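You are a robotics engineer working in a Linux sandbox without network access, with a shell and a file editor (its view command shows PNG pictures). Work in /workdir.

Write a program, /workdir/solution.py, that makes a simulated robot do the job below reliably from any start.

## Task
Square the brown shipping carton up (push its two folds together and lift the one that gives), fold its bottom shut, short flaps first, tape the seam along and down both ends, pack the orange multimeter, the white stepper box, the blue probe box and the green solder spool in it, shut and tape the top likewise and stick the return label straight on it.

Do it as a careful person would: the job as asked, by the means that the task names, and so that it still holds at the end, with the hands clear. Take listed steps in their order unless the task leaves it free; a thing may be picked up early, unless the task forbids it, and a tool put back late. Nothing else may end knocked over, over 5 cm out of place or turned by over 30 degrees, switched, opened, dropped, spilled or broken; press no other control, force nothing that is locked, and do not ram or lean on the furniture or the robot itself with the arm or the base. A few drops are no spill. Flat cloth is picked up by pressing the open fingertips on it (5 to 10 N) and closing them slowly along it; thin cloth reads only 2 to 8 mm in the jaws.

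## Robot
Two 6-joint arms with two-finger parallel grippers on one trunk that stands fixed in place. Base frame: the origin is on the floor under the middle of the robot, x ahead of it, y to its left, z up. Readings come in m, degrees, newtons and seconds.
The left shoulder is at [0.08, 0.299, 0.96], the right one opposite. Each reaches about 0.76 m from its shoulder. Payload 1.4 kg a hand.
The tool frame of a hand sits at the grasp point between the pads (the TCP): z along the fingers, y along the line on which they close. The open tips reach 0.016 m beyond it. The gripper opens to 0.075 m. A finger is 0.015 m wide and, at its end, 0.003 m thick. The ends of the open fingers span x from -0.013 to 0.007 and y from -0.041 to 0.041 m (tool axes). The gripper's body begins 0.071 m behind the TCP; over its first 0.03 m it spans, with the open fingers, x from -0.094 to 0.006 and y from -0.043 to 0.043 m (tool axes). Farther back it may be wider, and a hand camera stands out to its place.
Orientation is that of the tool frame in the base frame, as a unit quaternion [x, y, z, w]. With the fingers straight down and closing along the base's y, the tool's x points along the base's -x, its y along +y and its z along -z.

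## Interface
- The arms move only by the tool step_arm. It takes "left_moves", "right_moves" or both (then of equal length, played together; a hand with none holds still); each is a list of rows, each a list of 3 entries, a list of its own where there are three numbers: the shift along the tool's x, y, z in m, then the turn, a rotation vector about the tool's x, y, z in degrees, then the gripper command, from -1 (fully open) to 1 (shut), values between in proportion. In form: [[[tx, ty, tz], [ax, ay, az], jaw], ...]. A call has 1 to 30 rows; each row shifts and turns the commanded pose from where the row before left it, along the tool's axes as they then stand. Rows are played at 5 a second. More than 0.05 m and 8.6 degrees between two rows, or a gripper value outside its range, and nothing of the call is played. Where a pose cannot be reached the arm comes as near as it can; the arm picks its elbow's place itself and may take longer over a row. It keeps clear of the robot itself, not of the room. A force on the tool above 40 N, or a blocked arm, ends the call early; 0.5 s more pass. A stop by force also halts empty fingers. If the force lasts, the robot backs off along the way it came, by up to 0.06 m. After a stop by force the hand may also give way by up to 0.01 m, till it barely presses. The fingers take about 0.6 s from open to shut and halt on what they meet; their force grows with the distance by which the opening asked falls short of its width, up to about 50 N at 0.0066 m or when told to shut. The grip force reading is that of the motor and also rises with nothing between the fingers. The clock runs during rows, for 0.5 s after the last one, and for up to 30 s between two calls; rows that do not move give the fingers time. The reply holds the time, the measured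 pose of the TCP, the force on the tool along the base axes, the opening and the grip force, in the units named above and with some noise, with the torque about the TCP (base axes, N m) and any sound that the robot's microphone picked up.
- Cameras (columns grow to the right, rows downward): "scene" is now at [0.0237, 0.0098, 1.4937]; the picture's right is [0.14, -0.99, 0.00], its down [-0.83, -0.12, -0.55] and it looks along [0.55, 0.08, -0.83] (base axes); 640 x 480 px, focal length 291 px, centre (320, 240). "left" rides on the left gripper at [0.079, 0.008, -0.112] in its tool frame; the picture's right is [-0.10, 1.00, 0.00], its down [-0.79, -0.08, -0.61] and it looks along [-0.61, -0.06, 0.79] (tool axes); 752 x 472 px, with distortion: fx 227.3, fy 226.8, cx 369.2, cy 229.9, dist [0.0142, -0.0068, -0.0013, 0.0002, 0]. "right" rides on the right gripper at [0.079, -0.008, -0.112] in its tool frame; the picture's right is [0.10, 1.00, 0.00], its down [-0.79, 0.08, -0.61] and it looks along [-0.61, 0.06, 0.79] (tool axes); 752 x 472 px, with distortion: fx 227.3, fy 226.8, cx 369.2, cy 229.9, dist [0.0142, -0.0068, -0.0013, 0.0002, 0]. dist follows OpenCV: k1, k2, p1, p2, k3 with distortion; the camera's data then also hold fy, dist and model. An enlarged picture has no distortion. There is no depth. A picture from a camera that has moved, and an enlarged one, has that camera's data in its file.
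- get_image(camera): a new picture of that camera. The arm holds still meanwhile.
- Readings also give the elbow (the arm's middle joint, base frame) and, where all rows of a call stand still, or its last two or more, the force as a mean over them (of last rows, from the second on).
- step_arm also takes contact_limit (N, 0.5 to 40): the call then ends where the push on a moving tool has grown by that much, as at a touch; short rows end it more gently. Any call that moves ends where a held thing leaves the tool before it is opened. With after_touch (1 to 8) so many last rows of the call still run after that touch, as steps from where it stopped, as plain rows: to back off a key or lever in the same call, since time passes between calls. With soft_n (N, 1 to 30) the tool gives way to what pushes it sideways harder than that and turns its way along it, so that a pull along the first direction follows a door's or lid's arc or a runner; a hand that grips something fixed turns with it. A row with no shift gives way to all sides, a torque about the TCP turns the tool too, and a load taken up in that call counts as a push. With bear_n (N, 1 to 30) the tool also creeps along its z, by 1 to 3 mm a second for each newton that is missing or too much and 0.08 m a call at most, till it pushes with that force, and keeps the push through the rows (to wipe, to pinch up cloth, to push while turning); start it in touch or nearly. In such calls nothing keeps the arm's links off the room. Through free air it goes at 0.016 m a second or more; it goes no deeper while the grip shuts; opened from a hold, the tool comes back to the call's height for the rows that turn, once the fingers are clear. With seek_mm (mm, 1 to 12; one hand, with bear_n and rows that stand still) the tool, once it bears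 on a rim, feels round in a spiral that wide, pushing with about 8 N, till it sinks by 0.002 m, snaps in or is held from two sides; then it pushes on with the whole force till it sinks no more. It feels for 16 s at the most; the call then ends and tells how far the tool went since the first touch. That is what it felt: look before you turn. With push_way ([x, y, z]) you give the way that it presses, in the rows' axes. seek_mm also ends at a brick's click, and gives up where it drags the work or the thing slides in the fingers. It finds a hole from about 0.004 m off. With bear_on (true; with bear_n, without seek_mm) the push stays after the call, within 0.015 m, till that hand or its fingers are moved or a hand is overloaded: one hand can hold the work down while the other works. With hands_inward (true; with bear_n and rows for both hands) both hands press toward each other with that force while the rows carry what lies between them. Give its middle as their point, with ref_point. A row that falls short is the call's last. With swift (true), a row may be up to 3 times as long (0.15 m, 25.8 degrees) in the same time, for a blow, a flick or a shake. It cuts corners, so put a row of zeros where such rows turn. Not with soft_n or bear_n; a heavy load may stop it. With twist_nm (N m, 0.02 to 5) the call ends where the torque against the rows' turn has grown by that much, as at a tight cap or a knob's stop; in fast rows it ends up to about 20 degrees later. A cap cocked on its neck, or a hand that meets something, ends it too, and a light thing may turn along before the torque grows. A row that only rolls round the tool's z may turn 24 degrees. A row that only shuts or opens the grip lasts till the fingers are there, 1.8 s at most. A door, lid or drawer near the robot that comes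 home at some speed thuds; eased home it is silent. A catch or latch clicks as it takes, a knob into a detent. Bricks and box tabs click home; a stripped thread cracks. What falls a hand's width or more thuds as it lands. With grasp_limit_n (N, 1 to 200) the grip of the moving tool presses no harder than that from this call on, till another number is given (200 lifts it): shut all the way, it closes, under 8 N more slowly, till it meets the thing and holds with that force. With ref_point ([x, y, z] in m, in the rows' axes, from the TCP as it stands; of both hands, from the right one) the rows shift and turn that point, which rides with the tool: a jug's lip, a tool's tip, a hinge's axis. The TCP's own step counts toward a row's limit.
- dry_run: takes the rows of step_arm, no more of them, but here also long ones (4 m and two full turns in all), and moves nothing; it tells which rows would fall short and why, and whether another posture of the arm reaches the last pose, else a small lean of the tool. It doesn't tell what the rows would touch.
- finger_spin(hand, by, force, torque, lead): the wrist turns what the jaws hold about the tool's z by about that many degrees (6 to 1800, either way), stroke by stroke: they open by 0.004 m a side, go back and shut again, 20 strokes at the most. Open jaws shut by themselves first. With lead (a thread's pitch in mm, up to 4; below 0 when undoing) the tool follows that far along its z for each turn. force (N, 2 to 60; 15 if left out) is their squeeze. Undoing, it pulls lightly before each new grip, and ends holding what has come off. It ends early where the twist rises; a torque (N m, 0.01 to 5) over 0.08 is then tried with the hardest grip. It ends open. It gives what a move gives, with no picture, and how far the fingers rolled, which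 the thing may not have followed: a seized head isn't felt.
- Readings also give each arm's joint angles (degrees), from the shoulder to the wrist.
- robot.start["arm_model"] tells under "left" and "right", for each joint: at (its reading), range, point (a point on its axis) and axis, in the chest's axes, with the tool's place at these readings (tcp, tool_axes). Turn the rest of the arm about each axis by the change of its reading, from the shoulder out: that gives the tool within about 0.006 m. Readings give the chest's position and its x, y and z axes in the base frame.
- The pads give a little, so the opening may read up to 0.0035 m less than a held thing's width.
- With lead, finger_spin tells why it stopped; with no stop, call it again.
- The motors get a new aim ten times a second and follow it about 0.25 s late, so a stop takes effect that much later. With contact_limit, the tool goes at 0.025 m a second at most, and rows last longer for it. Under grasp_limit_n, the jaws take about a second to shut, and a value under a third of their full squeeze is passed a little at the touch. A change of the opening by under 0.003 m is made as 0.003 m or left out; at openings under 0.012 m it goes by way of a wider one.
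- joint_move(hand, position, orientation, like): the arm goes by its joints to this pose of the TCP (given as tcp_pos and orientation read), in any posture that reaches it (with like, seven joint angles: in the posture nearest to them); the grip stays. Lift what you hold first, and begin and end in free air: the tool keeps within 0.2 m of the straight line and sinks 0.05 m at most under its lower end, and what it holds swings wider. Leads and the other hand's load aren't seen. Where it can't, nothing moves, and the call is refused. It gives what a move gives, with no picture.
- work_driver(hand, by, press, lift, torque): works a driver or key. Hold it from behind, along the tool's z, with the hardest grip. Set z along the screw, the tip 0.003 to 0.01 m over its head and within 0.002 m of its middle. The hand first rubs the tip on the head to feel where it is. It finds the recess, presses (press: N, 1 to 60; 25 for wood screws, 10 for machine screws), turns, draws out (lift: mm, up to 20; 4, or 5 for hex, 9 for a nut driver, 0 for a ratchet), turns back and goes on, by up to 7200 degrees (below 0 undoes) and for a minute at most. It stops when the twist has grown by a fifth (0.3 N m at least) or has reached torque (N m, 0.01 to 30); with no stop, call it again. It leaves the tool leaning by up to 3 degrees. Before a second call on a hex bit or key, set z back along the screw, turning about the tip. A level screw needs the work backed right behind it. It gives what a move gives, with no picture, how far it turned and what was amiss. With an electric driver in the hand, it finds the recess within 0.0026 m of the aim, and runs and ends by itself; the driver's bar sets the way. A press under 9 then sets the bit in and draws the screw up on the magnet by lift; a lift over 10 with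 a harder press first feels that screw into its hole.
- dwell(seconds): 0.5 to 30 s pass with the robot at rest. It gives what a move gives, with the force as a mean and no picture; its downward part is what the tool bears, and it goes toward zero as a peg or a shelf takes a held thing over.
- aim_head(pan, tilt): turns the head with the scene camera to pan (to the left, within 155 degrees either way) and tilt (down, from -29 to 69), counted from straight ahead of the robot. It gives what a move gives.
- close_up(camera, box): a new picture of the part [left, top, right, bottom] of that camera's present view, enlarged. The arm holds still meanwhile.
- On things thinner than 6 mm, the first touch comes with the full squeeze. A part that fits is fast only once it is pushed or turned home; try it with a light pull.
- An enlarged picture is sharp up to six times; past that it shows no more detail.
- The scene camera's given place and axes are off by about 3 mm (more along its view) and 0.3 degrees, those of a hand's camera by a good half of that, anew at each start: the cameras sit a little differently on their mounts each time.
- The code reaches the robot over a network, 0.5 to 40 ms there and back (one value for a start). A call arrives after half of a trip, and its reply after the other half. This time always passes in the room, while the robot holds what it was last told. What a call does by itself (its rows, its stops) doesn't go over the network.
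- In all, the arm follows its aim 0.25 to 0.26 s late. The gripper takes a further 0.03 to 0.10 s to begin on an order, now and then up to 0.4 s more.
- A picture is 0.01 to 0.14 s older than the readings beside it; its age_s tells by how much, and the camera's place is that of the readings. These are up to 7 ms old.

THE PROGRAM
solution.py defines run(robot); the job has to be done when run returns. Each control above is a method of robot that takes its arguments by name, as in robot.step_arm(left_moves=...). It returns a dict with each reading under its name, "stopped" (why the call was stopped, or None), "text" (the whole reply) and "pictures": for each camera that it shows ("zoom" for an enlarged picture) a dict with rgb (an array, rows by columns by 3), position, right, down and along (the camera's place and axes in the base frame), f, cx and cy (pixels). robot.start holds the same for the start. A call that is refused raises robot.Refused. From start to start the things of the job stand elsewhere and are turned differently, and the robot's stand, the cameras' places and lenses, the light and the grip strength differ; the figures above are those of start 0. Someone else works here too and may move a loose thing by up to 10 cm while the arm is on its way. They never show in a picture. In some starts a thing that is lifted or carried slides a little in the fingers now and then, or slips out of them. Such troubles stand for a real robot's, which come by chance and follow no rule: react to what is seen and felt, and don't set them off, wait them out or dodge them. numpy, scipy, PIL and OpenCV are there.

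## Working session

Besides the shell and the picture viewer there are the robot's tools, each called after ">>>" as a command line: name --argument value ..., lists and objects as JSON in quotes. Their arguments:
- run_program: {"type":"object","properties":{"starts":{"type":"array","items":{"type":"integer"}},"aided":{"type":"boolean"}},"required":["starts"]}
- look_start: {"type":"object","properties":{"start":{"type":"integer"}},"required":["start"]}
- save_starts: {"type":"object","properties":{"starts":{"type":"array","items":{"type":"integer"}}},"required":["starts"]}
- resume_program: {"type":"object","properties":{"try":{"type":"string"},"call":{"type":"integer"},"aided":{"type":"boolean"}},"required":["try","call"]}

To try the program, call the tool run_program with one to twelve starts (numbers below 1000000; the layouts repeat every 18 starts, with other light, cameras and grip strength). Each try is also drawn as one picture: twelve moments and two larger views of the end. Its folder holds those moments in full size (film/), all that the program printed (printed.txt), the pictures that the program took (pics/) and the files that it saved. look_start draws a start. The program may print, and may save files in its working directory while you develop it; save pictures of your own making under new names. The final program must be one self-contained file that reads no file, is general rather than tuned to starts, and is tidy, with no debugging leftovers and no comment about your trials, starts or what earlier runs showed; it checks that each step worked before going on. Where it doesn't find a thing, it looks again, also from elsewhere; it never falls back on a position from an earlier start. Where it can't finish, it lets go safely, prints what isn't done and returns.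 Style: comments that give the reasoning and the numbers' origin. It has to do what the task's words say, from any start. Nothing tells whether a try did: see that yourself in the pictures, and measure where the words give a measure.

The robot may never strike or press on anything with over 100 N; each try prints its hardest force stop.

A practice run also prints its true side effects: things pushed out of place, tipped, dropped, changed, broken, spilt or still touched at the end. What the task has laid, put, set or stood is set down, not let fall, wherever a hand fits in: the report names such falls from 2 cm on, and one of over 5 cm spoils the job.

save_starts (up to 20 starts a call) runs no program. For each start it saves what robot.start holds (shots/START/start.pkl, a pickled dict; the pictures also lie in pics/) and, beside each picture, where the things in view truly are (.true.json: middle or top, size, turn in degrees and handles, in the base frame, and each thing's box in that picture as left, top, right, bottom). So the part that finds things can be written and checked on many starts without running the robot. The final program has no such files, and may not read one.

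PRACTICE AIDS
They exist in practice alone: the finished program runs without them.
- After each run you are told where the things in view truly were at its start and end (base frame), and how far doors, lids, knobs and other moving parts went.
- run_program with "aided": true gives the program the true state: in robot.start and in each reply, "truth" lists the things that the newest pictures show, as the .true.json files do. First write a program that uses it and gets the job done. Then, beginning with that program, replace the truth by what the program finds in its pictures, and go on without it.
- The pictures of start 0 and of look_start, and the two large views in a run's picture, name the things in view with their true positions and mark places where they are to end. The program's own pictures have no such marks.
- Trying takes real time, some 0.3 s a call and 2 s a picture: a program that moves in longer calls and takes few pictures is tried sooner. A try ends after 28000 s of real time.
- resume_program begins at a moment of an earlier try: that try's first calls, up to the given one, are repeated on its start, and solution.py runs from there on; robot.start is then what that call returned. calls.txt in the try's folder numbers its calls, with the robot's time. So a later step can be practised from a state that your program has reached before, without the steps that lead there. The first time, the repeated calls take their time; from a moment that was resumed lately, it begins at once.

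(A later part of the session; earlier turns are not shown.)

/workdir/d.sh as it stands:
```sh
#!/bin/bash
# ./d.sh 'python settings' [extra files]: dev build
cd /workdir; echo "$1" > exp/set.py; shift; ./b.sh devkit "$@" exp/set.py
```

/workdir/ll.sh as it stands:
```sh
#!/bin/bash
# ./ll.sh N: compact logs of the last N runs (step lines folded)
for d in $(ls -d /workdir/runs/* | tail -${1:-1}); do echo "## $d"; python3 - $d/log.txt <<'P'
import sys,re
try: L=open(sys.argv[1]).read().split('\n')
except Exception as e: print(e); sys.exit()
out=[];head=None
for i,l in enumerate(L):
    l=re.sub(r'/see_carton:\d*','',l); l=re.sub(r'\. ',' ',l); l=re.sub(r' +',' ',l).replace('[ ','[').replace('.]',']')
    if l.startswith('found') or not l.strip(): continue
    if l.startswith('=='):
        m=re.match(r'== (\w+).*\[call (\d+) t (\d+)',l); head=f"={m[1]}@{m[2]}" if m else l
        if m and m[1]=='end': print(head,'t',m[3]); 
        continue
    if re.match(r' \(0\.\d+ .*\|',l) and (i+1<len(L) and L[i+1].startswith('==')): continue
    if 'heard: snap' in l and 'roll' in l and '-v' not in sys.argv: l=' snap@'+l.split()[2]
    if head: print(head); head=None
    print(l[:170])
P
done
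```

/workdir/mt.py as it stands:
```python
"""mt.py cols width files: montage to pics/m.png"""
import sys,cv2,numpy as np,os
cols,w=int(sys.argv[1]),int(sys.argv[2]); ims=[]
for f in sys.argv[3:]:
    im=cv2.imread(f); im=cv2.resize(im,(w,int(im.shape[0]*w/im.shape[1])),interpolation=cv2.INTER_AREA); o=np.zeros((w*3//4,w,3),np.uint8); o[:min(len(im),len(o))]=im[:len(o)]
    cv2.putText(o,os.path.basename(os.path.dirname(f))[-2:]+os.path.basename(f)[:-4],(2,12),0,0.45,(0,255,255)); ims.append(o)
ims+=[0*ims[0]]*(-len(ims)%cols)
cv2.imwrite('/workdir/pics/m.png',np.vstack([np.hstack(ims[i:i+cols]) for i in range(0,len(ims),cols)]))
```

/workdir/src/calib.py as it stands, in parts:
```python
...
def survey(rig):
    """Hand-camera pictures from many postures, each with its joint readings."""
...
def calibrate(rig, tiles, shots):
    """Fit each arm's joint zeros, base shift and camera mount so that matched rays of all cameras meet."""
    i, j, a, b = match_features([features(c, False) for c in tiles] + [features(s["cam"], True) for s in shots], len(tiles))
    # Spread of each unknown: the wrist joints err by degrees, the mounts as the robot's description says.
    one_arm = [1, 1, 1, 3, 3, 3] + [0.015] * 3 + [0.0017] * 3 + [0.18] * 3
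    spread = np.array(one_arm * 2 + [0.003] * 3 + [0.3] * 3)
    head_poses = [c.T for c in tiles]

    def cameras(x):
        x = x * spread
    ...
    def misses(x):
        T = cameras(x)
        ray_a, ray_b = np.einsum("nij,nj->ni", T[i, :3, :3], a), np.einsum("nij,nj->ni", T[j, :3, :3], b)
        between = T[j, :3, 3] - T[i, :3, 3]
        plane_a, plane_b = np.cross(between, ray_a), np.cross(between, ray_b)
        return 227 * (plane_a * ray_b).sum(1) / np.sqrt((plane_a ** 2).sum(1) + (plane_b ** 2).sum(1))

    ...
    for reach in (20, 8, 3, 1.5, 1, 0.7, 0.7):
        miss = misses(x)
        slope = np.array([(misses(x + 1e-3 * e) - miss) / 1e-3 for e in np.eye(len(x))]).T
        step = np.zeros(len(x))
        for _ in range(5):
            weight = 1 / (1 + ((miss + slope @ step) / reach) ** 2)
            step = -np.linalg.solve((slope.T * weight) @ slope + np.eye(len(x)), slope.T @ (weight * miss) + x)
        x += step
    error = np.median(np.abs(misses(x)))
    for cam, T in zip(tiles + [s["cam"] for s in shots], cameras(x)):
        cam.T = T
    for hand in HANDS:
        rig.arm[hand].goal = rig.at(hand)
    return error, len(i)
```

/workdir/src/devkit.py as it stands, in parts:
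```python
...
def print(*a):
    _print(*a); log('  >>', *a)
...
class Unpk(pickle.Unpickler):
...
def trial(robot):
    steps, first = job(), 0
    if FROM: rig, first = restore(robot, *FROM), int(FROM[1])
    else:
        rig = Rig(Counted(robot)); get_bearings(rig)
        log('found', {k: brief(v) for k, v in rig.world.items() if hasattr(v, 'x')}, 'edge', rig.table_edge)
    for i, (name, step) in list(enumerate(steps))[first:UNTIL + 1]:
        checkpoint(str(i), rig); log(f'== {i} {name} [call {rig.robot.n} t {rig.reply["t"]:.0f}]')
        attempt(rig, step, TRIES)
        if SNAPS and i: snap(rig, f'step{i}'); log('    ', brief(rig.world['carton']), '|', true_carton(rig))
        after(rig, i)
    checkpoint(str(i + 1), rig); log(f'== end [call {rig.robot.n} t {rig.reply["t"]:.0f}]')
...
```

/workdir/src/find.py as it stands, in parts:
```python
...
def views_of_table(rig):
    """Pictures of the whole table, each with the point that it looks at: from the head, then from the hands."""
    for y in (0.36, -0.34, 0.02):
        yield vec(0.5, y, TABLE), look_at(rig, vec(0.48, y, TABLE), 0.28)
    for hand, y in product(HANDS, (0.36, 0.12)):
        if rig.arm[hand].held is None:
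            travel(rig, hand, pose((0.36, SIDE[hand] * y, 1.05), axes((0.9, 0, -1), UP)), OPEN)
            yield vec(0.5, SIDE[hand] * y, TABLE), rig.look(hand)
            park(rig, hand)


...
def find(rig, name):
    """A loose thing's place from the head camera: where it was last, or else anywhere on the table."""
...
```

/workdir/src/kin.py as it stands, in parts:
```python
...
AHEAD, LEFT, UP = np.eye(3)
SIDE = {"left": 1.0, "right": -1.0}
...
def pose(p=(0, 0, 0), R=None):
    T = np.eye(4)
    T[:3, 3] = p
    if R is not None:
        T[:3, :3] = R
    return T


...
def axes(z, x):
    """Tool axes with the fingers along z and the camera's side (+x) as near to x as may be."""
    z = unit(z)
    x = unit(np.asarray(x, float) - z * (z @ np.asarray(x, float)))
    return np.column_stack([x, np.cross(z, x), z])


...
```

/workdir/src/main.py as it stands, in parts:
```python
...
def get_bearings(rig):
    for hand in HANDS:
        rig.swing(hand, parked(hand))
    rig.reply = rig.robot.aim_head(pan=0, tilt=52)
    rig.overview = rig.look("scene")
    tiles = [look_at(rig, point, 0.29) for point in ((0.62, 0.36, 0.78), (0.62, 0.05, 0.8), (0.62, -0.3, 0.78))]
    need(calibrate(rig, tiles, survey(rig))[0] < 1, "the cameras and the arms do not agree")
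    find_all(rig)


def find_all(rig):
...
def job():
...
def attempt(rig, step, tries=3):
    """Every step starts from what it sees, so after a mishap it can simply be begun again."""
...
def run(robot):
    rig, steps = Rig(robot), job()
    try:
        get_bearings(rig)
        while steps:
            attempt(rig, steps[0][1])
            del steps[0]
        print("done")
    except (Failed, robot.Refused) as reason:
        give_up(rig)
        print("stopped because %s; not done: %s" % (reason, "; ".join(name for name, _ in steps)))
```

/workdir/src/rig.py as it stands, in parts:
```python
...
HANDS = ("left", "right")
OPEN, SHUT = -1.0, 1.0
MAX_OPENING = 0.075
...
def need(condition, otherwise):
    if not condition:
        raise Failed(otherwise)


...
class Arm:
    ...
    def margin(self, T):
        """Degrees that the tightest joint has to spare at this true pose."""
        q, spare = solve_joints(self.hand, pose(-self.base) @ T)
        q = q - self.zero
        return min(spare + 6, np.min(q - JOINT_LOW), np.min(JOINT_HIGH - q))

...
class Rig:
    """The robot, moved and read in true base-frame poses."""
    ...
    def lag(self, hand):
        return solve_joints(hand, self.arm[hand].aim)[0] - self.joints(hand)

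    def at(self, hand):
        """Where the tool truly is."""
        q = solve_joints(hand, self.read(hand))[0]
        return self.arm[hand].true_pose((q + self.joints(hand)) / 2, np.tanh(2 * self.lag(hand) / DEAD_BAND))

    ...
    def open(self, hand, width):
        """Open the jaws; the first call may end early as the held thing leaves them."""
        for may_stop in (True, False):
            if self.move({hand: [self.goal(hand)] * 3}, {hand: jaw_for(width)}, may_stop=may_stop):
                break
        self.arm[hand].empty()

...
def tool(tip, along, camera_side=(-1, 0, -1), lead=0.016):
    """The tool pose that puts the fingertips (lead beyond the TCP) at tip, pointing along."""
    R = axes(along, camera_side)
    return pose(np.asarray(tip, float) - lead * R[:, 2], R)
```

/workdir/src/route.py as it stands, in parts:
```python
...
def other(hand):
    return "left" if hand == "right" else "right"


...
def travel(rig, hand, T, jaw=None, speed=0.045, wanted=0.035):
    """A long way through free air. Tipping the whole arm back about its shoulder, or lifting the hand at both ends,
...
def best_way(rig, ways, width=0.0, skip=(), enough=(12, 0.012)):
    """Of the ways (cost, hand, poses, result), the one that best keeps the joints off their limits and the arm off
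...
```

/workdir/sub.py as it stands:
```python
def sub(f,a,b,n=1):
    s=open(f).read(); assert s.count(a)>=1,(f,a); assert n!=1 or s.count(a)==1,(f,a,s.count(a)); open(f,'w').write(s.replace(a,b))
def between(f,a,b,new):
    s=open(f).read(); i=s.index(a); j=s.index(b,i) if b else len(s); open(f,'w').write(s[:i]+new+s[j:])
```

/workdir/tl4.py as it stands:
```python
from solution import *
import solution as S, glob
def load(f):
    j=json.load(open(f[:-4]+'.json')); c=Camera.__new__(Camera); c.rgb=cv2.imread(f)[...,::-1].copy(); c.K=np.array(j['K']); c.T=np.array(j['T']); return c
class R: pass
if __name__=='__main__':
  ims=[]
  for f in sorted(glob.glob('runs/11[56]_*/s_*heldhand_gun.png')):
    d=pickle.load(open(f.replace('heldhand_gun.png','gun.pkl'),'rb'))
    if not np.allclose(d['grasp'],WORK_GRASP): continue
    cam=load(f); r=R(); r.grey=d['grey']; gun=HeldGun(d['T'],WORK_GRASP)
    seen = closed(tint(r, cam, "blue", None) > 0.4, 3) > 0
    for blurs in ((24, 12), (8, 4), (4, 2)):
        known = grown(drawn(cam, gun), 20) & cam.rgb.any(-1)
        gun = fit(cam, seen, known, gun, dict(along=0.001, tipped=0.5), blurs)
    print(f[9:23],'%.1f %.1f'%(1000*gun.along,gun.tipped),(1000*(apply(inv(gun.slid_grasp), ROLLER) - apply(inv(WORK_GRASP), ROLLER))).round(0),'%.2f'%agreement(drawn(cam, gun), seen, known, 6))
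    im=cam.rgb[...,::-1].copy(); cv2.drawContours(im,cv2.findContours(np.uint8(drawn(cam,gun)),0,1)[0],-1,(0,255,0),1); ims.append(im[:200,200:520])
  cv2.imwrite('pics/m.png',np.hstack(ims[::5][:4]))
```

```bash
cd /workdir && cat > /tmp/e.py <<'EOF'
from sub import *
sub('src/find.py', '''        if rig.arm[hand].held is None:
            travel(rig, hand, pose((0.36, SIDE[hand] * y, 1.05), axes((0.9, 0, -1), UP)), OPEN)
''', '''        T = tool((0.32, SIDE[hand] * y, 1.02), (0.35, 0, -1))
        if rig.arm[hand].held is None and best_way(rig, [(0, hand, [T], True)], MAX_OPENING):
            travel(rig, hand, T, OPEN)
''')
sub('src/main.py', '''    rig.reply = rig.robot.aim_head(pan=0, tilt=52)
''', '''    rig.reply, rig.head_mount = rig.robot.aim_head(pan=0, tilt=52), np.eye(4)
''')
sub('src/main.py', '''    need(calibrate(rig, tiles, survey(rig))[0] < 1, "the cameras and the arms do not agree")
    find_all(rig)
''', '''    need(calibrate(rig, tiles, survey(rig)) < 1, "the cameras and the arms do not agree")
''')
sub('src/calib.py', '''    error = np.median(np.abs(misses(x)))
    for cam, T in zip(tiles + [s["cam"] for s in shots], cameras(x)):
        cam.T = T
    for hand in HANDS:
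        rig.arm[hand].goal = rig.at(hand)
    return error, len(i)
''', '''    error = np.median(np.abs(misses(x)))
    for hand in HANDS:
        rig.arm[hand].goal = rig.at(hand)
    return error
''')
sub('src/calib.py', '''so that matched rays of all cameras meet."""''', '''so that matched rays of all cameras meet. Gives
    the pixels by which they still miss each other."""''')
sub('src/main.py', '''    rig, steps = Rig(robot), job()
    try:
        get_bearings(rig)
''', '''    rig, steps = Rig(robot), [("calibrate the arms", get_bearings), ("find the things", find_all), *job()]
    try:
''')
sub('src/devkit.py', 'get_bearings(rig)\n', 'attempt(rig, get_bearings); attempt(rig, find_all)\n')
EOF
python3 /tmp/e.py; ./d.sh 'FROM, UNTIL, TRIES, VERBOSE = None, 18, 3, False; watch_held()'; python3 - <<'EOF'
from tl4 import *
rig=Unpk(open('runs/122_start32/ck_x.pkl','rb')).load()['rig']
print([round(rig.arm[h].margin(tool((0.32, SIDE[h] * y, 1.02), (0.35, 0, -1)))) for h in HANDS for y in (0.36,0.12)])
EOF
```

```text
[20, 17, 20, 16]
```

>>> run_program --starts '[50,53,36,37]' --aided true

```text
start 50: the program ran to its end; ended at 702 s after 346 calls; force stops 0; side effects: none; picture: runs/126_start50/film.png
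truly, at the start (base frame, m): brown shipping carton middle [0.487, -0.029, 0.742], turned -80.0 degrees; orange multimeter middle [0.541, 0.323, 0.755], turned 102.0 degrees; brown shipping carton inside top [0.448, -0.036, 0.818], turned -80.0 degrees; white stepper box middle [0.422, 0.196, 0.759], turned 138.0 degrees; blue probe box middle [0.529, 0.183, 0.752], turned 104.0 degrees; green solder spool middle [0.523, -0.552, 0.754], turned -2.0 degrees; return label middle [0.657, 0.189, 0.815], turned -89.0 degrees; brown shipping carton front bottom flap middle [0.405, -0.044, 0.742], turned to 0.0 degrees (shut 90.0, open 0.0); brown shipping carton left bottom flap middle [0.402, -0.008, 0.748], turned to 0.0 degrees (shut 90.0, open 0.0); brown shipping carton back bottom flap middle [0.431, -0.191, 0.751], turned to 0.0 degrees (shut 90.0, open 0.0); brown shipping carton left wall middle [0.481, 0.006, 0.748], turned to 2.0 degrees (shut 90.0, open 0.0); brown shipping carton back wall middle [0.514, -0.176, 0.751], turned to 178.0 degrees (shut 90.0, open 0.0); white sleeve middle [0.449, 0.436, 0.762], turned 90.0 degrees; white sleeve middle [0.449, 0.462, 0.762], turned 90.0 degrees; brown shipping carton left top flap middle [0.56, 0.02, 0.748], turned to 0.0 degrees (shut 90.0, open 0.0); brown shipping carton front top flap middle [0.57, -0.014, 0.742], turned to 0.0 degrees (shut 90.0, open 0.0)
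truly, at the end (base frame, m): brown shipping carton middle [0.33, -0.033, 0.857], turned -87.0 degrees; orange multimeter middle [0.541, 0.323, 0.755], turned 102.0 degrees; brown shipping carton inside top [0.405, -0.029, 0.899], turned -87.0 degrees; white stepper box middle [0.422, 0.196, 0.759], turned 138.0 degrees; blue probe box middle [0.529, 0.183, 0.752], turned 104.0 degrees; green solder spool middle [0.523, -0.552, 0.754], turned -2.0 degrees; return label middle [0.657, 0.189, 0.815], turned -89.0 degrees; red thumb nut middle [0.408, 0.584, 0.746], turned -90.0 degrees; red thumb nut middle [0.408, 0.64, 0.746], turned -90.0 degrees; white sleeve middle [0.449, 0.514, 0.762], turned 90.0 degrees; white sleeve middle [0.449, 0.488, 0.762], turned 90.0 degrees; white sleeve middle [0.449, 0.462, 0.762], turned 90.0 degrees; red thumb nut middle [0.459, 0.584, 0.746], turned -90.0 degrees; white sleeve middle [0.449, 0.436, 0.762], turned 90.0 degrees; red thumb nut middle [0.459, 0.64, 0.746], turned -90.0 degrees; ball castor middle [0.494, 0.475, 0.765], turned -90.0 degrees
truly, parts that move: brown shipping carton front bottom flap turns from 90 (shut) to 0 (open) degrees: 0 at the start, -4.5 to 0.4 on the way, -1.2 at the end; brown shipping carton left bottom flap turns from 90 (shut) to 0 (open) degrees: 0 at the start, 0 to 130.3 on the way, 68.2 at the end; brown shipping carton back bottom flap turns from 90 (shut) to 0 (open) degrees: 0 at the start, -8.8 to 0.7 on the way, 0.7 at the end; brown shipping carton left wall turns from 90 (shut) to 0 (open) degrees: 2 at the start, 2 to 135 on the way, 87.5 at the end; brown shipping carton back wall turns from 90 (shut) to 0 (open) degrees: 178 at the start, 45 to 178 on the way, 92.5 at the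 end; brown shipping carton left top flap turns from 90 (shut) to 0 (open) degrees: 0 at the start, -0.1 to 0 on the way, -0.1 at the end; brown shipping carton front top flap turns from 90 (shut) to 0 (open) degrees: 0 at the start, 0 to 2.2 on the way, 1.7 at the end; brown shipping carton back top flap turns from 90 (shut) to 0 (open) degrees: 0 at the start, -0.1 to 2.4 on the way, 0.1 at the end
mishap: the gun does not stay in its place
mishap: the left hand has missed its flap
mishap: the left hand has missed its flap
mishap: the left hand has missed its flap

start 53: the program ran to its end; ended at 457 s after 239 calls; force stops 0; side effects: none; picture: runs/126_start53/film.png
truly, at the start (base frame, m): brown shipping carton middle [0.374, 0.185, 0.742], turned -87.0 degrees; orange multimeter middle [0.343, 0.406, 0.755], turned -92.0 degrees; brown shipping carton inside top [0.335, 0.183, 0.818], turned -87.0 degrees; white stepper box middle [0.407, 0.505, 0.759], turned -20.0 degrees; blue probe box middle [0.318, 0.504, 0.752], turned 161.0 degrees; green solder spool middle [0.494, -0.331, 0.754], turned 20.0 degrees; return label middle [0.55, 0.41, 0.815], turned -88.0 degrees; brown shipping carton back bottom flap middle [0.298, 0.031, 0.751], turned to 0.0 degrees (shut 90.0, open 0.0); brown shipping carton back wall middle [0.382, 0.035, 0.751], turned to 178.0 degrees (shut 90.0, open 0.0); white sleeve middle [0.349, 0.636, 0.762], turned 90.0 degrees; white sleeve middle [0.349, 0.662, 0.762], turned 90.0 degrees; white sleeve middle [0.349, 0.688, 0.762], turned 90.0 degrees; white sleeve middle [0.349, 0.714, 0.762], turned 90.0 degrees; brown shipping carton front bottom flap middle [0.291, 0.181, 0.742], turned to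 0.0 degrees (shut 90.0, open 0.0); brown shipping carton back top flap middle [0.465, 0.039, 0.751], turned to 0.0 degrees (shut 90.0, open 0.0); red thumb nut middle [0.308, 0.784, 0.746], turned -90.0 degrees
truly, at the end (base frame, m): brown shipping carton middle [0.444, 0.153, 0.742], turned -84.0 degrees; orange multimeter middle [0.343, 0.406, 0.755], turned -92.0 degrees; brown shipping carton inside top [0.405, 0.148, 0.818], turned -84.0 degrees; white stepper box middle [0.407, 0.505, 0.759], turned -20.0 degrees; blue probe box middle [0.318, 0.504, 0.752], turned 161.0 degrees; green solder spool middle [0.494, -0.331, 0.754], turned 20.0 degrees; return label middle [0.55, 0.41, 0.815], turned -88.0 degrees; digit tube middle [0.407, -0.561, 0.778], turned -65.0 degrees; white sleeve middle [0.349, 0.636, 0.762], turned 90.0 degrees; digit tube middle [0.407, -0.515, 0.778], turned -104.0 degrees; white sleeve middle [0.349, 0.662, 0.762], turned 90.0 degrees; digit tube middle [0.407, -0.469, 0.778], turned -82.0 degrees; white sleeve middle [0.349, 0.688, 0.762], turned 90.0 degrees; ball castor middle [0.394, 0.675, 0.765], turned -90.0 degrees; white sleeve middle [0.349, 0.714, 0.762], turned 90.0 degrees; digit tube middle [0.459, -0.561, 0.778], turned -118.0 degrees
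truly, parts that move: brown shipping carton back bottom flap turns from 90 (shut) to 0 (open) degrees: 0 at the start, 0 to 0 on the way, 0 at the end; brown shipping carton back wall turns from 90 (shut) to 0 (open) degrees: 178 at the start, 178 to 178 on the way, 178 at the end; brown shipping carton front bottom flap turns from 90 (shut) to 0 (open) degrees: 0 at the start, 0 to 0.1 on the way, 0.1 at the end; brown shipping carton back top flap turns from 90 (shut) to 0 (open) degrees: 0 at the start, 0 to 0 on the way, 0 at the end; brown shipping carton left bottom flap turns from 90 (shut) to 0 (open) degrees: 0 at the start, 0 to 0 on the way, 0 at the end; brown shipping carton left wall turns from 90 (shut) to 0 (open) degrees: 2 at the start, 2 to 2 on the way, 2 at the end; brown shipping carton front top flap turns from 90 (shut) to 0 (open) degrees: 0 at the start, 0 to 0.1 on the way, 0.1 at the end; brown shipping carton left top flap turns from 90 (shut) to 0 (open) degrees: 0 at the start, 0 to 0 on the way, 0 at the end
mishap: the carton has not opened
mishap: the carton has not opened
mishap: the carton has not opened

start 36: the program ran to its end; ended at 692 s after 320 calls; force stops 0; side effects: none; picture: runs/126_start36/film.png
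truly, at the start (base frame, m): brown shipping carton middle [0.487, 0.125, 0.742], turned -90.0 degrees; orange multimeter middle [0.372, 0.333, 0.755], turned 164.0 degrees; brown shipping carton inside top [0.447, 0.125, 0.818], turned -90.0 degrees; white stepper box middle [0.362, 0.445, 0.759], turned -40.0 degrees; blue probe box middle [0.495, 0.316, 0.752], turned -167.0 degrees; green solder spool middle [0.492, -0.36, 0.754], turned -75.0 degrees; return label middle [0.597, 0.36, 0.815], turned -90.0 degrees; brown shipping carton back bottom flap middle [0.403, -0.025, 0.751], turned to 0.0 degrees (shut 90.0, open 0.0); white sleeve middle [0.399, 0.586, 0.762], turned 90.0 degrees; white sleeve middle [0.399, 0.612, 0.762], turned 90.0 degrees; white sleeve middle [0.399, 0.638, 0.762], turned 90.0 degrees; white sleeve middle [0.399, 0.664, 0.762], turned 90.0 degrees; ball castor middle [0.444, 0.625, 0.765], turned -90.0 degrees; red thumb nut middle [0.358, 0.734, 0.746], turned -90.0 degrees; brown shipping carton front bottom flap middle [0.403, 0.125, 0.742], turned to 0.0 degrees (shut 90.0, open 0.0); brown shipping carton back wall middle [0.487, -0.025, 0.751], turned to 178.0 degrees (shut 90.0, open 0.0)
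truly, at the end (base frame, m): brown shipping carton middle [0.28, -0.055, 0.857], turned -96.0 degrees; orange multimeter middle [0.372, 0.333, 0.755], turned 164.0 degrees; brown shipping carton inside top [0.355, -0.064, 0.899], turned -96.0 degrees; white stepper box middle [0.362, 0.445, 0.759], turned -40.0 degrees; blue probe box middle [0.495, 0.316, 0.752], turned -167.0 degrees; green solder spool middle [0.492, -0.36, 0.754], turned -75.0 degrees; return label middle [0.597, 0.36, 0.815], turned -90.0 degrees; white sleeve middle [0.399, 0.586, 0.762], turned 90.0 degrees; white sleeve middle [0.399, 0.612, 0.762], turned 90.0 degrees; white sleeve middle [0.399, 0.638, 0.762], turned 90.0 degrees; white sleeve middle [0.399, 0.664, 0.762], turned 90.0 degrees; ball castor middle [0.444, 0.625, 0.765], turned -90.0 degrees; red thumb nut middle [0.358, 0.734, 0.746], turned -90.0 degrees; lithium cell middle [0.488, 0.625, 0.759], turned -90.0 degrees; red thumb nut middle [0.409, 0.734, 0.746], turned -90.0 degrees; digit tube middle [0.457, -0.565, 0.778], turned -104.0 degrees
truly, parts that move: brown shipping carton back bottom flap turns from 90 (shut) to 0 (open) degrees: 0 at the start, -11 to 1.5 on the way, 0.7 at the end; brown shipping carton front bottom flap turns from 90 (shut) to 0 (open) degrees: 0 at the start, 0 to 1.3 on the way, 0.1 at the end; brown shipping carton back wall turns from 90 (shut) to 0 (open) degrees: 178 at the start, 45 to 178 on the way, 92.5 at the end; brown shipping carton left bottom flap turns from 90 (shut) to 0 (open) degrees: 0 at the start, -0.9 to 128.9 on the way, 67.3 at the end; brown shipping carton left wall turns from 90 (shut) to 0 (open) degrees: 2 at the start, 2 to 135 on the way, 87.5 at the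 end; brown shipping carton back top flap turns from 90 (shut) to 0 (open) degrees: 0 at the start, -0.2 to 10.6 on the way, 1 at the end; brown shipping carton left top flap turns from 90 (shut) to 0 (open) degrees: 0 at the start, 0 to 0.2 on the way, 0.2 at the end; brown shipping carton front top flap turns from 90 (shut) to 0 (open) degrees: 0 at the start, 0 to 1.6 on the way, 1.5 at the end
mishap: the left hand has missed its flap
mishap: the left hand has missed its flap
mishap: the left hand has missed its flap

start 37: the program ran to its end; ended at 295 s after 173 calls; force stops 0; side effects: none; picture: runs/126_start37/film.png
truly, at the start (base frame, m): brown shipping carton middle [0.403, 0.024, 0.742], turned -80.0 degrees; orange multimeter middle [0.353, 0.219, 0.755], turned 94.0 degrees; brown shipping carton inside top [0.364, 0.017, 0.818], turned -80.0 degrees; white stepper box middle [0.348, 0.369, 0.759], turned 26.0 degrees; blue probe box middle [0.476, 0.38, 0.752], turned -136.0 degrees; green solder spool middle [0.486, -0.5, 0.754], turned -4.0 degrees; return label middle [0.49, 0.26, 0.815], turned -101.0 degrees; white sleeve middle [0.349, 0.564, 0.762], turned 90.0 degrees; white sleeve middle [0.349, 0.538, 0.762], turned 90.0 degrees; white sleeve middle [0.349, 0.512, 0.762], turned 90.0 degrees; red thumb nut middle [0.308, 0.634, 0.746], turned -90.0 degrees; white sleeve middle [0.349, 0.486, 0.762], turned 90.0 degrees; ball castor middle [0.394, 0.525, 0.765], turned -90.0 degrees; red thumb nut middle [0.359, 0.634, 0.746], turned -90.0 degrees; red thumb nut middle [0.308, 0.69, 0.746], turned -90.0 degrees; red thumb nut middle [0.359, 0.69, 0.746], turned -90.0 degrees
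truly, at the end (base frame, m): brown shipping carton middle [0.442, -0.103, 0.742], turned -91.0 degrees; orange multimeter middle [0.353, 0.219, 0.755], turned 94.0 degrees; white stepper box middle [0.348, 0.369, 0.759], turned 26.0 degrees; blue probe box middle [0.476, 0.38, 0.752], turned -136.0 degrees; green solder spool middle [0.486, -0.5, 0.754], turned -4.0 degrees; return label middle [0.49, 0.26, 0.815], turned -101.0 degrees; white sleeve middle [0.349, 0.564, 0.762], turned 90.0 degrees; white sleeve middle [0.349, 0.538, 0.762], turned 90.0 degrees; white sleeve middle [0.349, 0.512, 0.762], turned 90.0 degrees; white sleeve middle [0.349, 0.486, 0.762], turned 90.0 degrees; red thumb nut middle [0.308, 0.634, 0.746], turned -90.0 degrees; ball castor middle [0.394, 0.525, 0.765], turned -90.0 degrees; digit tube middle [0.407, -0.619, 0.778], turned -82.0 degrees; digit tube middle [0.407, -0.665, 0.778], turned -104.0 degrees; red thumb nut middle [0.359, 0.634, 0.746], turned -90.0 degrees; red thumb nut middle [0.308, 0.69, 0.746], turned -90.0 degrees
truly, parts that move: brown shipping carton back bottom flap turns from 90 (shut) to 0 (open) degrees: 0 at the start, 0 to 0 on the way, 0 at the end; brown shipping carton front bottom flap turns from 90 (shut) to 0 (open) degrees: 0 at the start, 0 to 1.3 on the way, 1.2 at the end; brown shipping carton left bottom flap turns from 90 (shut) to 0 (open) degrees: 0 at the start, 0 to 3 on the way, 1.2 at the end; brown shipping carton back wall turns from 90 (shut) to 0 (open) degrees: 178 at the start, 45 to 178 on the way, 111.6 at the end; brown shipping carton left wall turns from 90 (shut) to 0 (open) degrees: 2 at the start, 2 to 135 on the way, 68.4 at the end; brown shipping carton left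 top flap turns from 90 (shut) to 0 (open) degrees: 0 at the start, 0 to 0 on the way, 0 at the end; brown shipping carton front top flap turns from 90 (shut) to 0 (open) degrees: 0 at the start, 0 to 0.1 on the way, 0.1 at the end; brown shipping carton back top flap turns from 90 (shut) to 0 (open) degrees: 0 at the start, 0 to 0 on the way, 0 at the end
mishap: the carton has not stayed square
mishap: there is no room at the carton's folds
mishap: there is no room at the carton's folds
```

```bash
cd /workdir && ./ll.sh 4
```

```text
## /workdir/runs/126_start36
=1@116
 see 133 drag_flat:1417 (0.465 0.030 0.0) sk-87.8 lying f0 n0 -> (0.464 0.027 6.4) sk-88.1 lying f0 n0 | [0.458, 0.097, 0.742] y-84 t0 
 see 146 drag_flat:1417 (0.465 0.030 0.0) sk-88.1 lying f0 n0 -> (0.464 0.027 6.3) sk-88.2 lying f0 n0 | [0.458, 0.097, 0.742] y-84 t0 
 see 159 drag_flat:1417 (0.465 0.030 0.0) sk-88.2 lying f0 n0 -> (0.464 0.027 6.3) sk-88.2 lying f0 n0 | [0.458, 0.097, 0.742] y-84 t0 
=4@241
 again gun 243 see_again:2527 (0.260 -0.200 -55.0) (0.275 -0.194 -56.5)
 see 265 crease_short:1648 (0.419 -0.014 0.1) sk-11.0 f0 n0 -> (0.406 -0.021 -8.3) sk-1.8 f0 n0 | [0.329, -0.012, 0.861] y-98 t90 
 >> mishap: the left hand has missed its flap
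 at mishap [285] l: p[0.517 0.035 0.946] miss[22.6 -20.5 -3.1] F[5 -1 -1] w0.0 r: p[0.245 -0.557 1.06 ] miss[4.5 2.4 -0 ] F[0 1 -4] w0.0
 [0.31, -0.033, 0.861] y-98 t90 LB=67 LW=87 RB=66 
 see 293 shut_short_flaps:1653 (0.405 -0.026 -8.6) sk-2.0 f0 n0 -> (0.386 -0.043 -7.9) sk-2.3 f0 n0 | [0.31, -0.033, 0.861] y-98 t90 
 >> mishap: the left hand has missed its flap
 at mishap [300] l: p[0.505 0.03 0.942] miss[30.5 -9.4 -6.9] F[6 -2 -1] w0.0 r: p[0.244 -0.558 1.063] miss[4.1 1.4 3.4] F[1 -0 -2] w0.0
 [0.296, -0.048, 0.861] y-100 t90 LB=67 LW=87 RB=66 
 see 308 shut_short_flaps:1653 (0.386 -0.043 -7.9) sk-2.3 f0 n0 -> (0.372 -0.060 -9.6) sk-2.4 f0 n0 | [0.296, -0.048, 0.861] y-100 t90 
 >> mishap: the left hand has missed its flap
 at mishap [315] l: p[0.489 0.009 0.945] miss[26.1 -9.6 -4.1] F[-1 -1 -4] w0.0 r: p[0.244 -0.559 1.065] miss[3.8 1.1 5.8] F[1 -0 -1] w0.0
 [0.28, -0.055, 0.857] y-96 t88 LB=67 LW=88 RB=66 
FAILED: the left hand has missed its flap
## /workdir/runs/126_start37
=1@113
 see 164 square_up:1481 (0.427 -0.104 0.3) sk-6.0 lying f0 n0 -> (0.436 -0.127 -0.7) sk-20.1 lying f0 n0 | [0.442, -0.103, 0.742] y-91 t0 
 >> mishap: the carton has not stayed square
 at mishap [164] l: p[0.24 0.558 1.066] miss[0.4 -2.1 5.8] F[1 -0 -3] w0.0 r: p[0.238 -0.557 1.065] miss[-2 3 4.7] F[1 1 -5] w0.013
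 [0.442, -0.103, 0.742] y-91 t0 
 >> mishap: there is no room at the carton's folds
 at mishap [168] l: p[0.24 0.558 1.066] miss[0.4 -2.1 5.8] F[1 -0 -3] w0.0 r: p[0.238 -0.557 1.065] miss[-2 3 4.7] F[1 1 -5] w0.013
 [0.442, -0.103, 0.742] y-91 t0 
 >> mishap: there is no room at the carton's folds
 at mishap [172] l: p[0.24 0.558 1.066] miss[0.4 -2.1 5.8] F[1 -0 -3] w0.0 r: p[0.238 -0.557 1.065] miss[-2 3 4.7] F[1 1 -5] w0.013
 [0.442, -0.103, 0.742] y-91 t0 
FAILED: there is no room at the carton's folds
## /workdir/runs/126_start50
=1@115
 see 133 drag_flat:1417 (0.480 -0.070 15.0) sk-88.9 lying f0 n0 -> (0.487 -0.077 8.7) sk-88.9 lying f0 n0 | [0.483, 0.003, 0.742] y-82 t0 
 see 148 drag_flat:1417 (0.480 -0.070 15.0) sk-88.9 lying f0 n0 -> (0.487 -0.077 8.7) sk-89.0 lying f0 n0 | [0.482, 0.003, 0.742] y-82 t0 
=3@222
 >> mishap: the gun does not stay in its place
 at mishap [246] l: p[0.253 0.549 1.009] miss[14.4 -11.1 -50.2] F[2 4 3] w0.0296 r: p[0.501 -0.451 0.834] miss[10.2 -1.1 8.3] F[0 0 -3] w0.048
 [0.385, 0.032, 0.861] y-91 t90 
 NOTE 250 clear_hands:2439/clear_hands:2300 right hand out of reach, approached as far as the arm can: r
=4@275
 >> mishap: the left hand has missed its flap
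 at mishap [311] l: p[0.55 0.088 0.946] miss[25.7 -5.3 -3.4] F[10 -1 1] w0.0 r: p[0.237 -0.561 1.063] miss[-3.1 -1 2.7] F[4 -3 3] w0.0
 [0.358, -0.006, 0.861] y-91 t90 LB=68 LW=87 RB=68 
 see 319 shut_short_flaps:1653 (0.446 0.001 -1.3) sk-2.1 f0 n0 -> (0.430 -0.015 -0.4) sk-2.7 f0 n0 | [0.358, -0.006, 0.861] y-91 t90 
 >> mishap: the left hand has missed its flap
 at mishap [326] l: p[0.536 0.071 0.943] miss[29.4 -6.5 -6.1] F[-8 -0 -1] w0.0 r: p[0.234 -0.561 1.062] miss[-6.1 -1 1.8] F[2 -2 1] w0.0
 [0.347, -0.024, 0.861] y-92 t90 LB=68 LW=87 RB=68 
 see 334 shut_short_flaps:1653 (0.430 -0.015 -0.4) sk-2.7 f0 n0 -> (0.419 -0.035 -1.8) sk-2.8 f0 n0 | [0.347, -0.024, 0.861] y-92 t90 
 >> mishap: the left hand has missed its flap
 at mishap [341] l: p[0.529 0.046 0.951] miss[30.9 -8.4 2.3] F[-7 0 -1] w0.0 r: p[0.232 -0.56 1.062] miss[-7.6 -0.5 1.6] F[2 -1 1] w0.0
 [0.33, -0.033, 0.857] y-87 t88 LB=68 LW=88 RB=68 
FAILED: the left hand has missed its flap
## /workdir/runs/126_start53
=1@115
 see 145 square_up:1467 (0.457 0.104 0.5) sk-60.0 lying f0 n0 -> (0.456 0.073 1.8) sk-81.8 lying f0 n0 | [0.452, 0.154, 0.742] y-87 t0 LW=2 
 >> mishap: the carton has not opened
 at mishap [145] l: p[0.438 0.268 0.753] miss[-8.8 -13.7 -1 ] F[-1 5 9] w0.0 r: p[0.443 -0.046 0.842] miss[-13.6 38.8 15.5] F[0 -1 -6] w0.013
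 [0.452, 0.154, 0.742] y-87 t0 LW=2 
 see 185 square_up:1467 (0.453 0.105 1.2) sk-60.0 lying f0 n0 -> (0.452 0.066 4.5) sk-81.6 lying f0 n0 | [0.444, 0.148, 0.742] y-84 t0 LW=2 
 >> mishap: the carton has not opened
 at mishap [185] l: p[0.427 0.263 0.754] miss[-17.1 -21 -0.6] F[-3 0 8] w0.0 r: p[0.442 -0.047 0.841] miss[-13.1 37.4 15.4] F[-0 -2 -4] w0.013
 [0.444, 0.148, 0.742] y-84 t0 LW=2 
 see 230 square_up:1467 (0.452 0.107 2.9) sk-60.0 lying f0 n0 -> (0.453 0.071 5.1) sk-81.7 lying f0 n0 | [0.444, 0.153, 0.742] y-84 t0 LW=2 
 >> mishap: the carton has not opened
 at mishap [230] l: p[0.427 0.267 0.754] miss[-10.4 -17.8 -0.5] F[-2 3 9] w0.0 r: p[0.44 -0.043 0.839] miss[-17.7 39 13.6] F[1 -2 -5] w0.013
 [0.444, 0.153, 0.742] y-84 t0 LW=2 
FAILED: the carton has not opened
```

```bash
cd /workdir && diff runs/121_start31/solution.py runs/126_start36/solution.py | grep '^[<>]' | cut -c1-150 | grep -v -i "label\|dab\|finger(" | head -70
```

```text
<     """A long way through free air. Tipping the whole arm back about its shoulder lifts the hand over what is in the
<     way, and drawing the elbow in takes it round; both are used as little as will do."""
>     """A long way through free air. Tipping the whole arm back about its shoulder, or lifting the hand at both ends,
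>     takes it over what is in the way, and drawing the elbow in takes it round; all are used as little as will do."""
>     def via(E, lift, back, drawn_in):
>         q = arm.joints_for(shifted(E, lift * UP)) + vec(0, -back - drawn_in, drawn_in, 0, 0, 0)
>         return np.clip(q, JOINT_LOW + 3, JOINT_HIGH - 3)
> 
<     start, end = arm.joints_for(arm.goal), arm.joints_for(T)
<     for first, last, drawn_in in sorted(product((0, 8, 18, 30), (0, 8, 18, 30), (0, 30)), key=sum):
<         vias = [np.clip(q + vec(0, -back - drawn_in, drawn_in, 0, 0, 0), JOINT_LOW + 3, JOINT_HIGH - 3) for q, back in ((start, first), (end, last))
<         path = joint_path(arm, [start, *vias, end])
>     detours = product((0, 8, 18, 30), (0, 8, 18, 30), (0, 30), (0, 0.07, 0.14))
>     for first, last, drawn_in, lift in sorted(detours, key=lambda detour: vec(1, 1, 1, 300) @ detour):
>         path = joint_path(arm, [arm.joints_for(arm.goal), via(arm.goal, lift, first, drawn_in), via(T, lift, last, drawn_in), arm.joints_for(T)])
<     """Fit each arm's joint zeros, base shift and camera mount so that matched rays of all cameras meet."""
>     """Fit each arm's joint zeros, base shift and camera mount so that matched rays of all cameras meet. Gives
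>     the pixels by which they still miss each other."""
<     for cam, T in zip(tiles + [s["cam"] for s in shots], cameras(x)):
<         cam.T = T
<     return error, len(i)
>     return error
>     view.level = centre[2]
<     anchor = np.round(view.project(guess.T[:3, 3])).astype(int)
>     anchor = np.round(view.project((guess.x, guess.y, view.level))).astype(int)
<     shifts = view.at_height(pixels, guess.T[2, 3]) - view.at_height(anchor, guess.T[2, 3])
>     shifts = view.at_height(pixels, view.level) - view.at_height(anchor, view.level)
<         if rig.arm[hand].held is None:
<             travel(rig, hand, pose((0.36, SIDE[hand] * y, 1.05), axes((0.9, 0, -1), UP)), OPEN)
>         T = tool((0.32, SIDE[hand] * y, 1.02), (0.35, 0, -1))
>         if rig.arm[hand].held is None and best_way(rig, [(0, hand, [T], True)], MAX_OPENING):
>             travel(rig, hand, T, OPEN)
<             if not see_again(rig, name, rig.look(hand)) or same_place(thing, rig.world[name]):
>             # From so near, the gun shows only its handle, which tells little about a shift along it.
>             if not see_again(rig, name, rig.look(hand)) or same_place(thing, rig.world[name], 0.025 if name == "gun" else 0.012):
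> HELD_AT = (0.02, 0.0)
<     lean, side, roll = style
<     style = best_way(rig, ways, 0.05, skip=("carton",))
>     style = best_way(rig, ways, skip=("carton",))
<     stations = (0.049, 0.035, 0.02, 0.005, -0.01, -0.024, -0.037, -0.05)
<     for along in stations:
<         lift_off(rig, "right", 0.012 * UP)
>     # Two rows of places a fingertip's width apart, from the end that was laid first so that no fold is trapped.
>     places = list(product(np.linspace(0.049, -0.049, 8), (-0.022, 0.022)))
>     for place in places:
>         lift_off(rig, "right", 0.025 * UP)
<     rig.reply = rig.robot.aim_head(pan=0, tilt=52)
>     rig.reply, rig.head_mount = rig.robot.aim_head(pan=0, tilt=52), np.eye(4)
<     need(calibrate(rig, tiles, survey(rig))[0] < 1, "the cameras and the arms do not agree")
<     find_all(rig)
>     need(calibrate(rig, tiles, survey(rig)) < 1, "the cameras and the arms do not agree")
<     rig, steps = Rig(robot), job()
>     rig, steps = Rig(robot), [("calibrate the arms", get_bearings), ("find the things", find_all), *job()]
<         get_bearings(rig)
<         rig = Rig(Counted(robot)); get_bearings(rig)
>         rig = Rig(Counted(robot)); attempt(rig, get_bearings); attempt(rig, find_all)
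```

```bash
cd /workdir && sed -n 1,65p src/shape.py; ls runs/126_start36/s_*; grep "^== \|found" runs/126_start36/log.txt | cut -c1-250
```

```text
from find import *


def note(rig, **changes):
    """Tell the world model what has just been done to the carton."""
    rig.world["carton"] = replace(rig.world["carton"], **changes)
    return rig.world["carton"]


def work_place(rig, ahead, left, yaw):
    return dict(x=rig.place[0] + ahead, y=rig.place[1] + left, yaw=yaw)


def taping_place(rig):
    """The seam points at the right arm's wrist here, so that the gun can follow it with its handle upright."""
    return work_place(rig, 0, 0, 55.0)


def tumble_place(rig):
    """Where the carton is turned over: far enough out for level hands, short of the leaflet."""
    return dict(x=min(0.5, rig.world["leaflet"].x - 0.1), y=-0.02, yaw=0.0)


def between(box, place, share):
    return replace(box, **{key: getattr(box, key) + share * (value - getattr(box, key)) for key, value in place.items()})


def middle(box):
    return box.T @ pose(-WALL / 2 * UP)


def tumbled(box, pitch, depth, lift):
    """The middle of a carton that is pitched forwards and would, without the lift, just touch the table."""
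    low = depth * abs(np.cos(np.radians(pitch))) + (HALF_W + CARD / 2) * abs(np.sin(np.radians(pitch)))
    return pose((box.x, box.y, TABLE + low + lift), rot(UP, box.yaw) @ rot(LEFT, pitch))


def hover(rig, plan):
    """Bring the hands to the poses and openings that plan(carton) gives. The carton may be moved meanwhile."""
    for _ in range(4):
        poses = plan(rig.world["carton"])
        for hand, (T, width) in poses.items():
            rig.arm[hand].push_at = TIP
            travel(rig, hand, T, jaw_for(width))
        if not carton_moved(rig):
            return rig.world["carton"]
        park(rig, *poses)
        see_carton(rig)
    raise Failed("the carton does not stay in its place")


def pinch(rig, hand, grasp, back, opening=0.04):
    """Take a flap between the jaws at grasp(carton), coming in against back (in the carton's axes)."""
    box = hover(rig, lambda box: {hand: (shifted(grasp(box), box.way(*back)), opening)})
    rig.reach({hand: grasp(box)}, speed=0.015)
    need(0.0012 < rig.shut(hand) < 0.006, "the %s hand has missed its flap" % hand)
    return box


def let_go(rig, hand, back, opening=0.03):
    rig.press({hand: NO_PUSH}, 2)
    rig.open(hand, opening)
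    rig.move({hand: shifted(rig.goal(hand), back)}, speed=0.02)


runs/126_start36/s_0195_step1.json
runs/126_start36/s_0195_step1.png
runs/126_start36/s_0215_step2.json
runs/126_start36/s_0215_step2.png
runs/126_start36/s_0241_step3.json
runs/126_start36/s_0241_step3.png
runs/126_start36/s_0286_mishap.json
runs/126_start36/s_0286_mishap.png
runs/126_start36/s_0287_mishap_left.json
runs/126_start36/s_0287_mishap_left.png
runs/126_start36/s_0301_mishap.json
runs/126_start36/s_0301_mishap.png
runs/126_start36/s_0302_mishap_left.json
runs/126_start36/s_0302_mishap_left.png
runs/126_start36/s_0316_mishap.json
runs/126_start36/s_0316_mishap.png
runs/126_start36/s_0317_mishap_left.json
runs/126_start36/s_0317_mishap_left.png
found {'leaflet': '(0.655 0.055 -0.0)', 'carton': '(0.484 0.052 0.6) sk-88.0 lying f0 n0', 'gun': '(0.424 -0.285 10.3)', 'feeder': '(0.592 0.363 0.4)', 'multimeter': '(0.369 0.337 -16.4)', 'stepper box': '(0.359 0.448 -38.4)', 'probe box': '(0.491 0.
== 0 feel for the table [call 96 t 74]
== 1 square the carton up [call 116 t 165]
== 2 stand it up, bottom on top [call 195 t 364]
== 3 lay the tape gun ready [call 215 t 416]
== 4 fold the bottom's short flaps [call 241 t 468]
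```

```bash
cd /workdir && python3 mt.py 2 700 runs/126_start36/s_0286_mishap.png runs/126_start36/s_0287_mishap_left.png runs/126_start53/s_0146_mishap.png runs/126_start37/s_0165_mishap.png > /dev/null; python3 - <<'EOF'
from tl4 import *
for r in ('121_start31','121_start33','121_start38','126_start36','126_start37','126_start50','126_start53'):
    rig=Unpk(open(f'runs/{r}/ck_1.pkl','rb')).load()['rig']
    print(r[-2:],*[f"{h[0]} z{rig.arm[h].zero.round(1)} b{(1000*rig.arm[h].base).round()} lag{rig.lag(h).round(1)}" for h in HANDS])
EOF
```

```text
31 l z[-0.2  1.   0.  -0.1 -1.6  4.3] b[-4.  4.  4.] lag[-0.1 -1.   0.4  1.2 -0.7 -0.6] r z[-0.   0.7  0.2  1.3 -0.  -0.7] b[ 2. -2.  5.] lag[-0.5 -1.2  1.1  1.  -1.  -1. ]
33 l z[ 0.6  0.4  0.2 -0.   1.3 -1.5] b[-1. -1.  3.] lag[-0.1 -0.8 -0.6  1.1 -0.6 -0.7] r z[ 0.2  1.2  0.1 -1.1  0.7 -0.2] b[-7. -1.  8.] lag[-0.3 -1.2 -1.2  1.4 -0.8 -1.2]
38 l z[ 0.3  1.1  0.5 -0.7  1.1  0.1] b[-7.  1.  7.] lag[-0.4 -1.2 -0.3  0.6 -0.8 -1. ] r z[ 0.5  1.1 -0.1  1.8  1.1  3. ] b[ 1. -3.  6.] lag[ 0.1 -0.9 -1.9  1.6 -0.5 -0.5]
36 l z[-0.1  0.   0.8  4.4 -0.2 -1.3] b[20.  2. -1.] lag[-0.2 -1.   0.   1.1 -0.6 -0.8] r z[ 0.6  0.9  0.3  0.3  1.4 -1.7] b[5. 5. 4.] lag[-1.  -1.  -1.4  1.7 -1.3 -1.4]
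37 l z[ 0.3  1.   0.5  0.6  0.6 -0.5] b[-0.  3.  8.] lag[-0.5 -1.   0.9 -0.8 -1.  -0.9] r z[-0.2  0.5  0.7  2.8  0.2 -3.6] b[ 8. 10.  4.] lag[-0.3 -1.5 -0.7  1.4 -1.1 -0.8]
50 l z[ 0.4 -0.1  0.4  6.9  0.   5.3] b[21.  2. -5.] lag[-0.1 -1.2 -0.6  1.1 -1.  -0.7] r z[ 0.3  1.3 -0.  -1.6 -0.6  4.8] b[-11. -13.   9.] lag[-0.4 -0.9 -1.3  1.3 -0.7 -0.6]
53 l z[ 0.3  0.6 -0.9 -0.5 -0.2 -0.7] b[-2. -3.  0.] lag[-0.  -0.9  0.5  1.  -0.8 -0.6] r z[-0.1  0.5  0.8  1.6  0.3 -1.9] b[14. -2.  6.] lag[-0.6 -1.3  1.3  1.1 -1.  -1.2]
```

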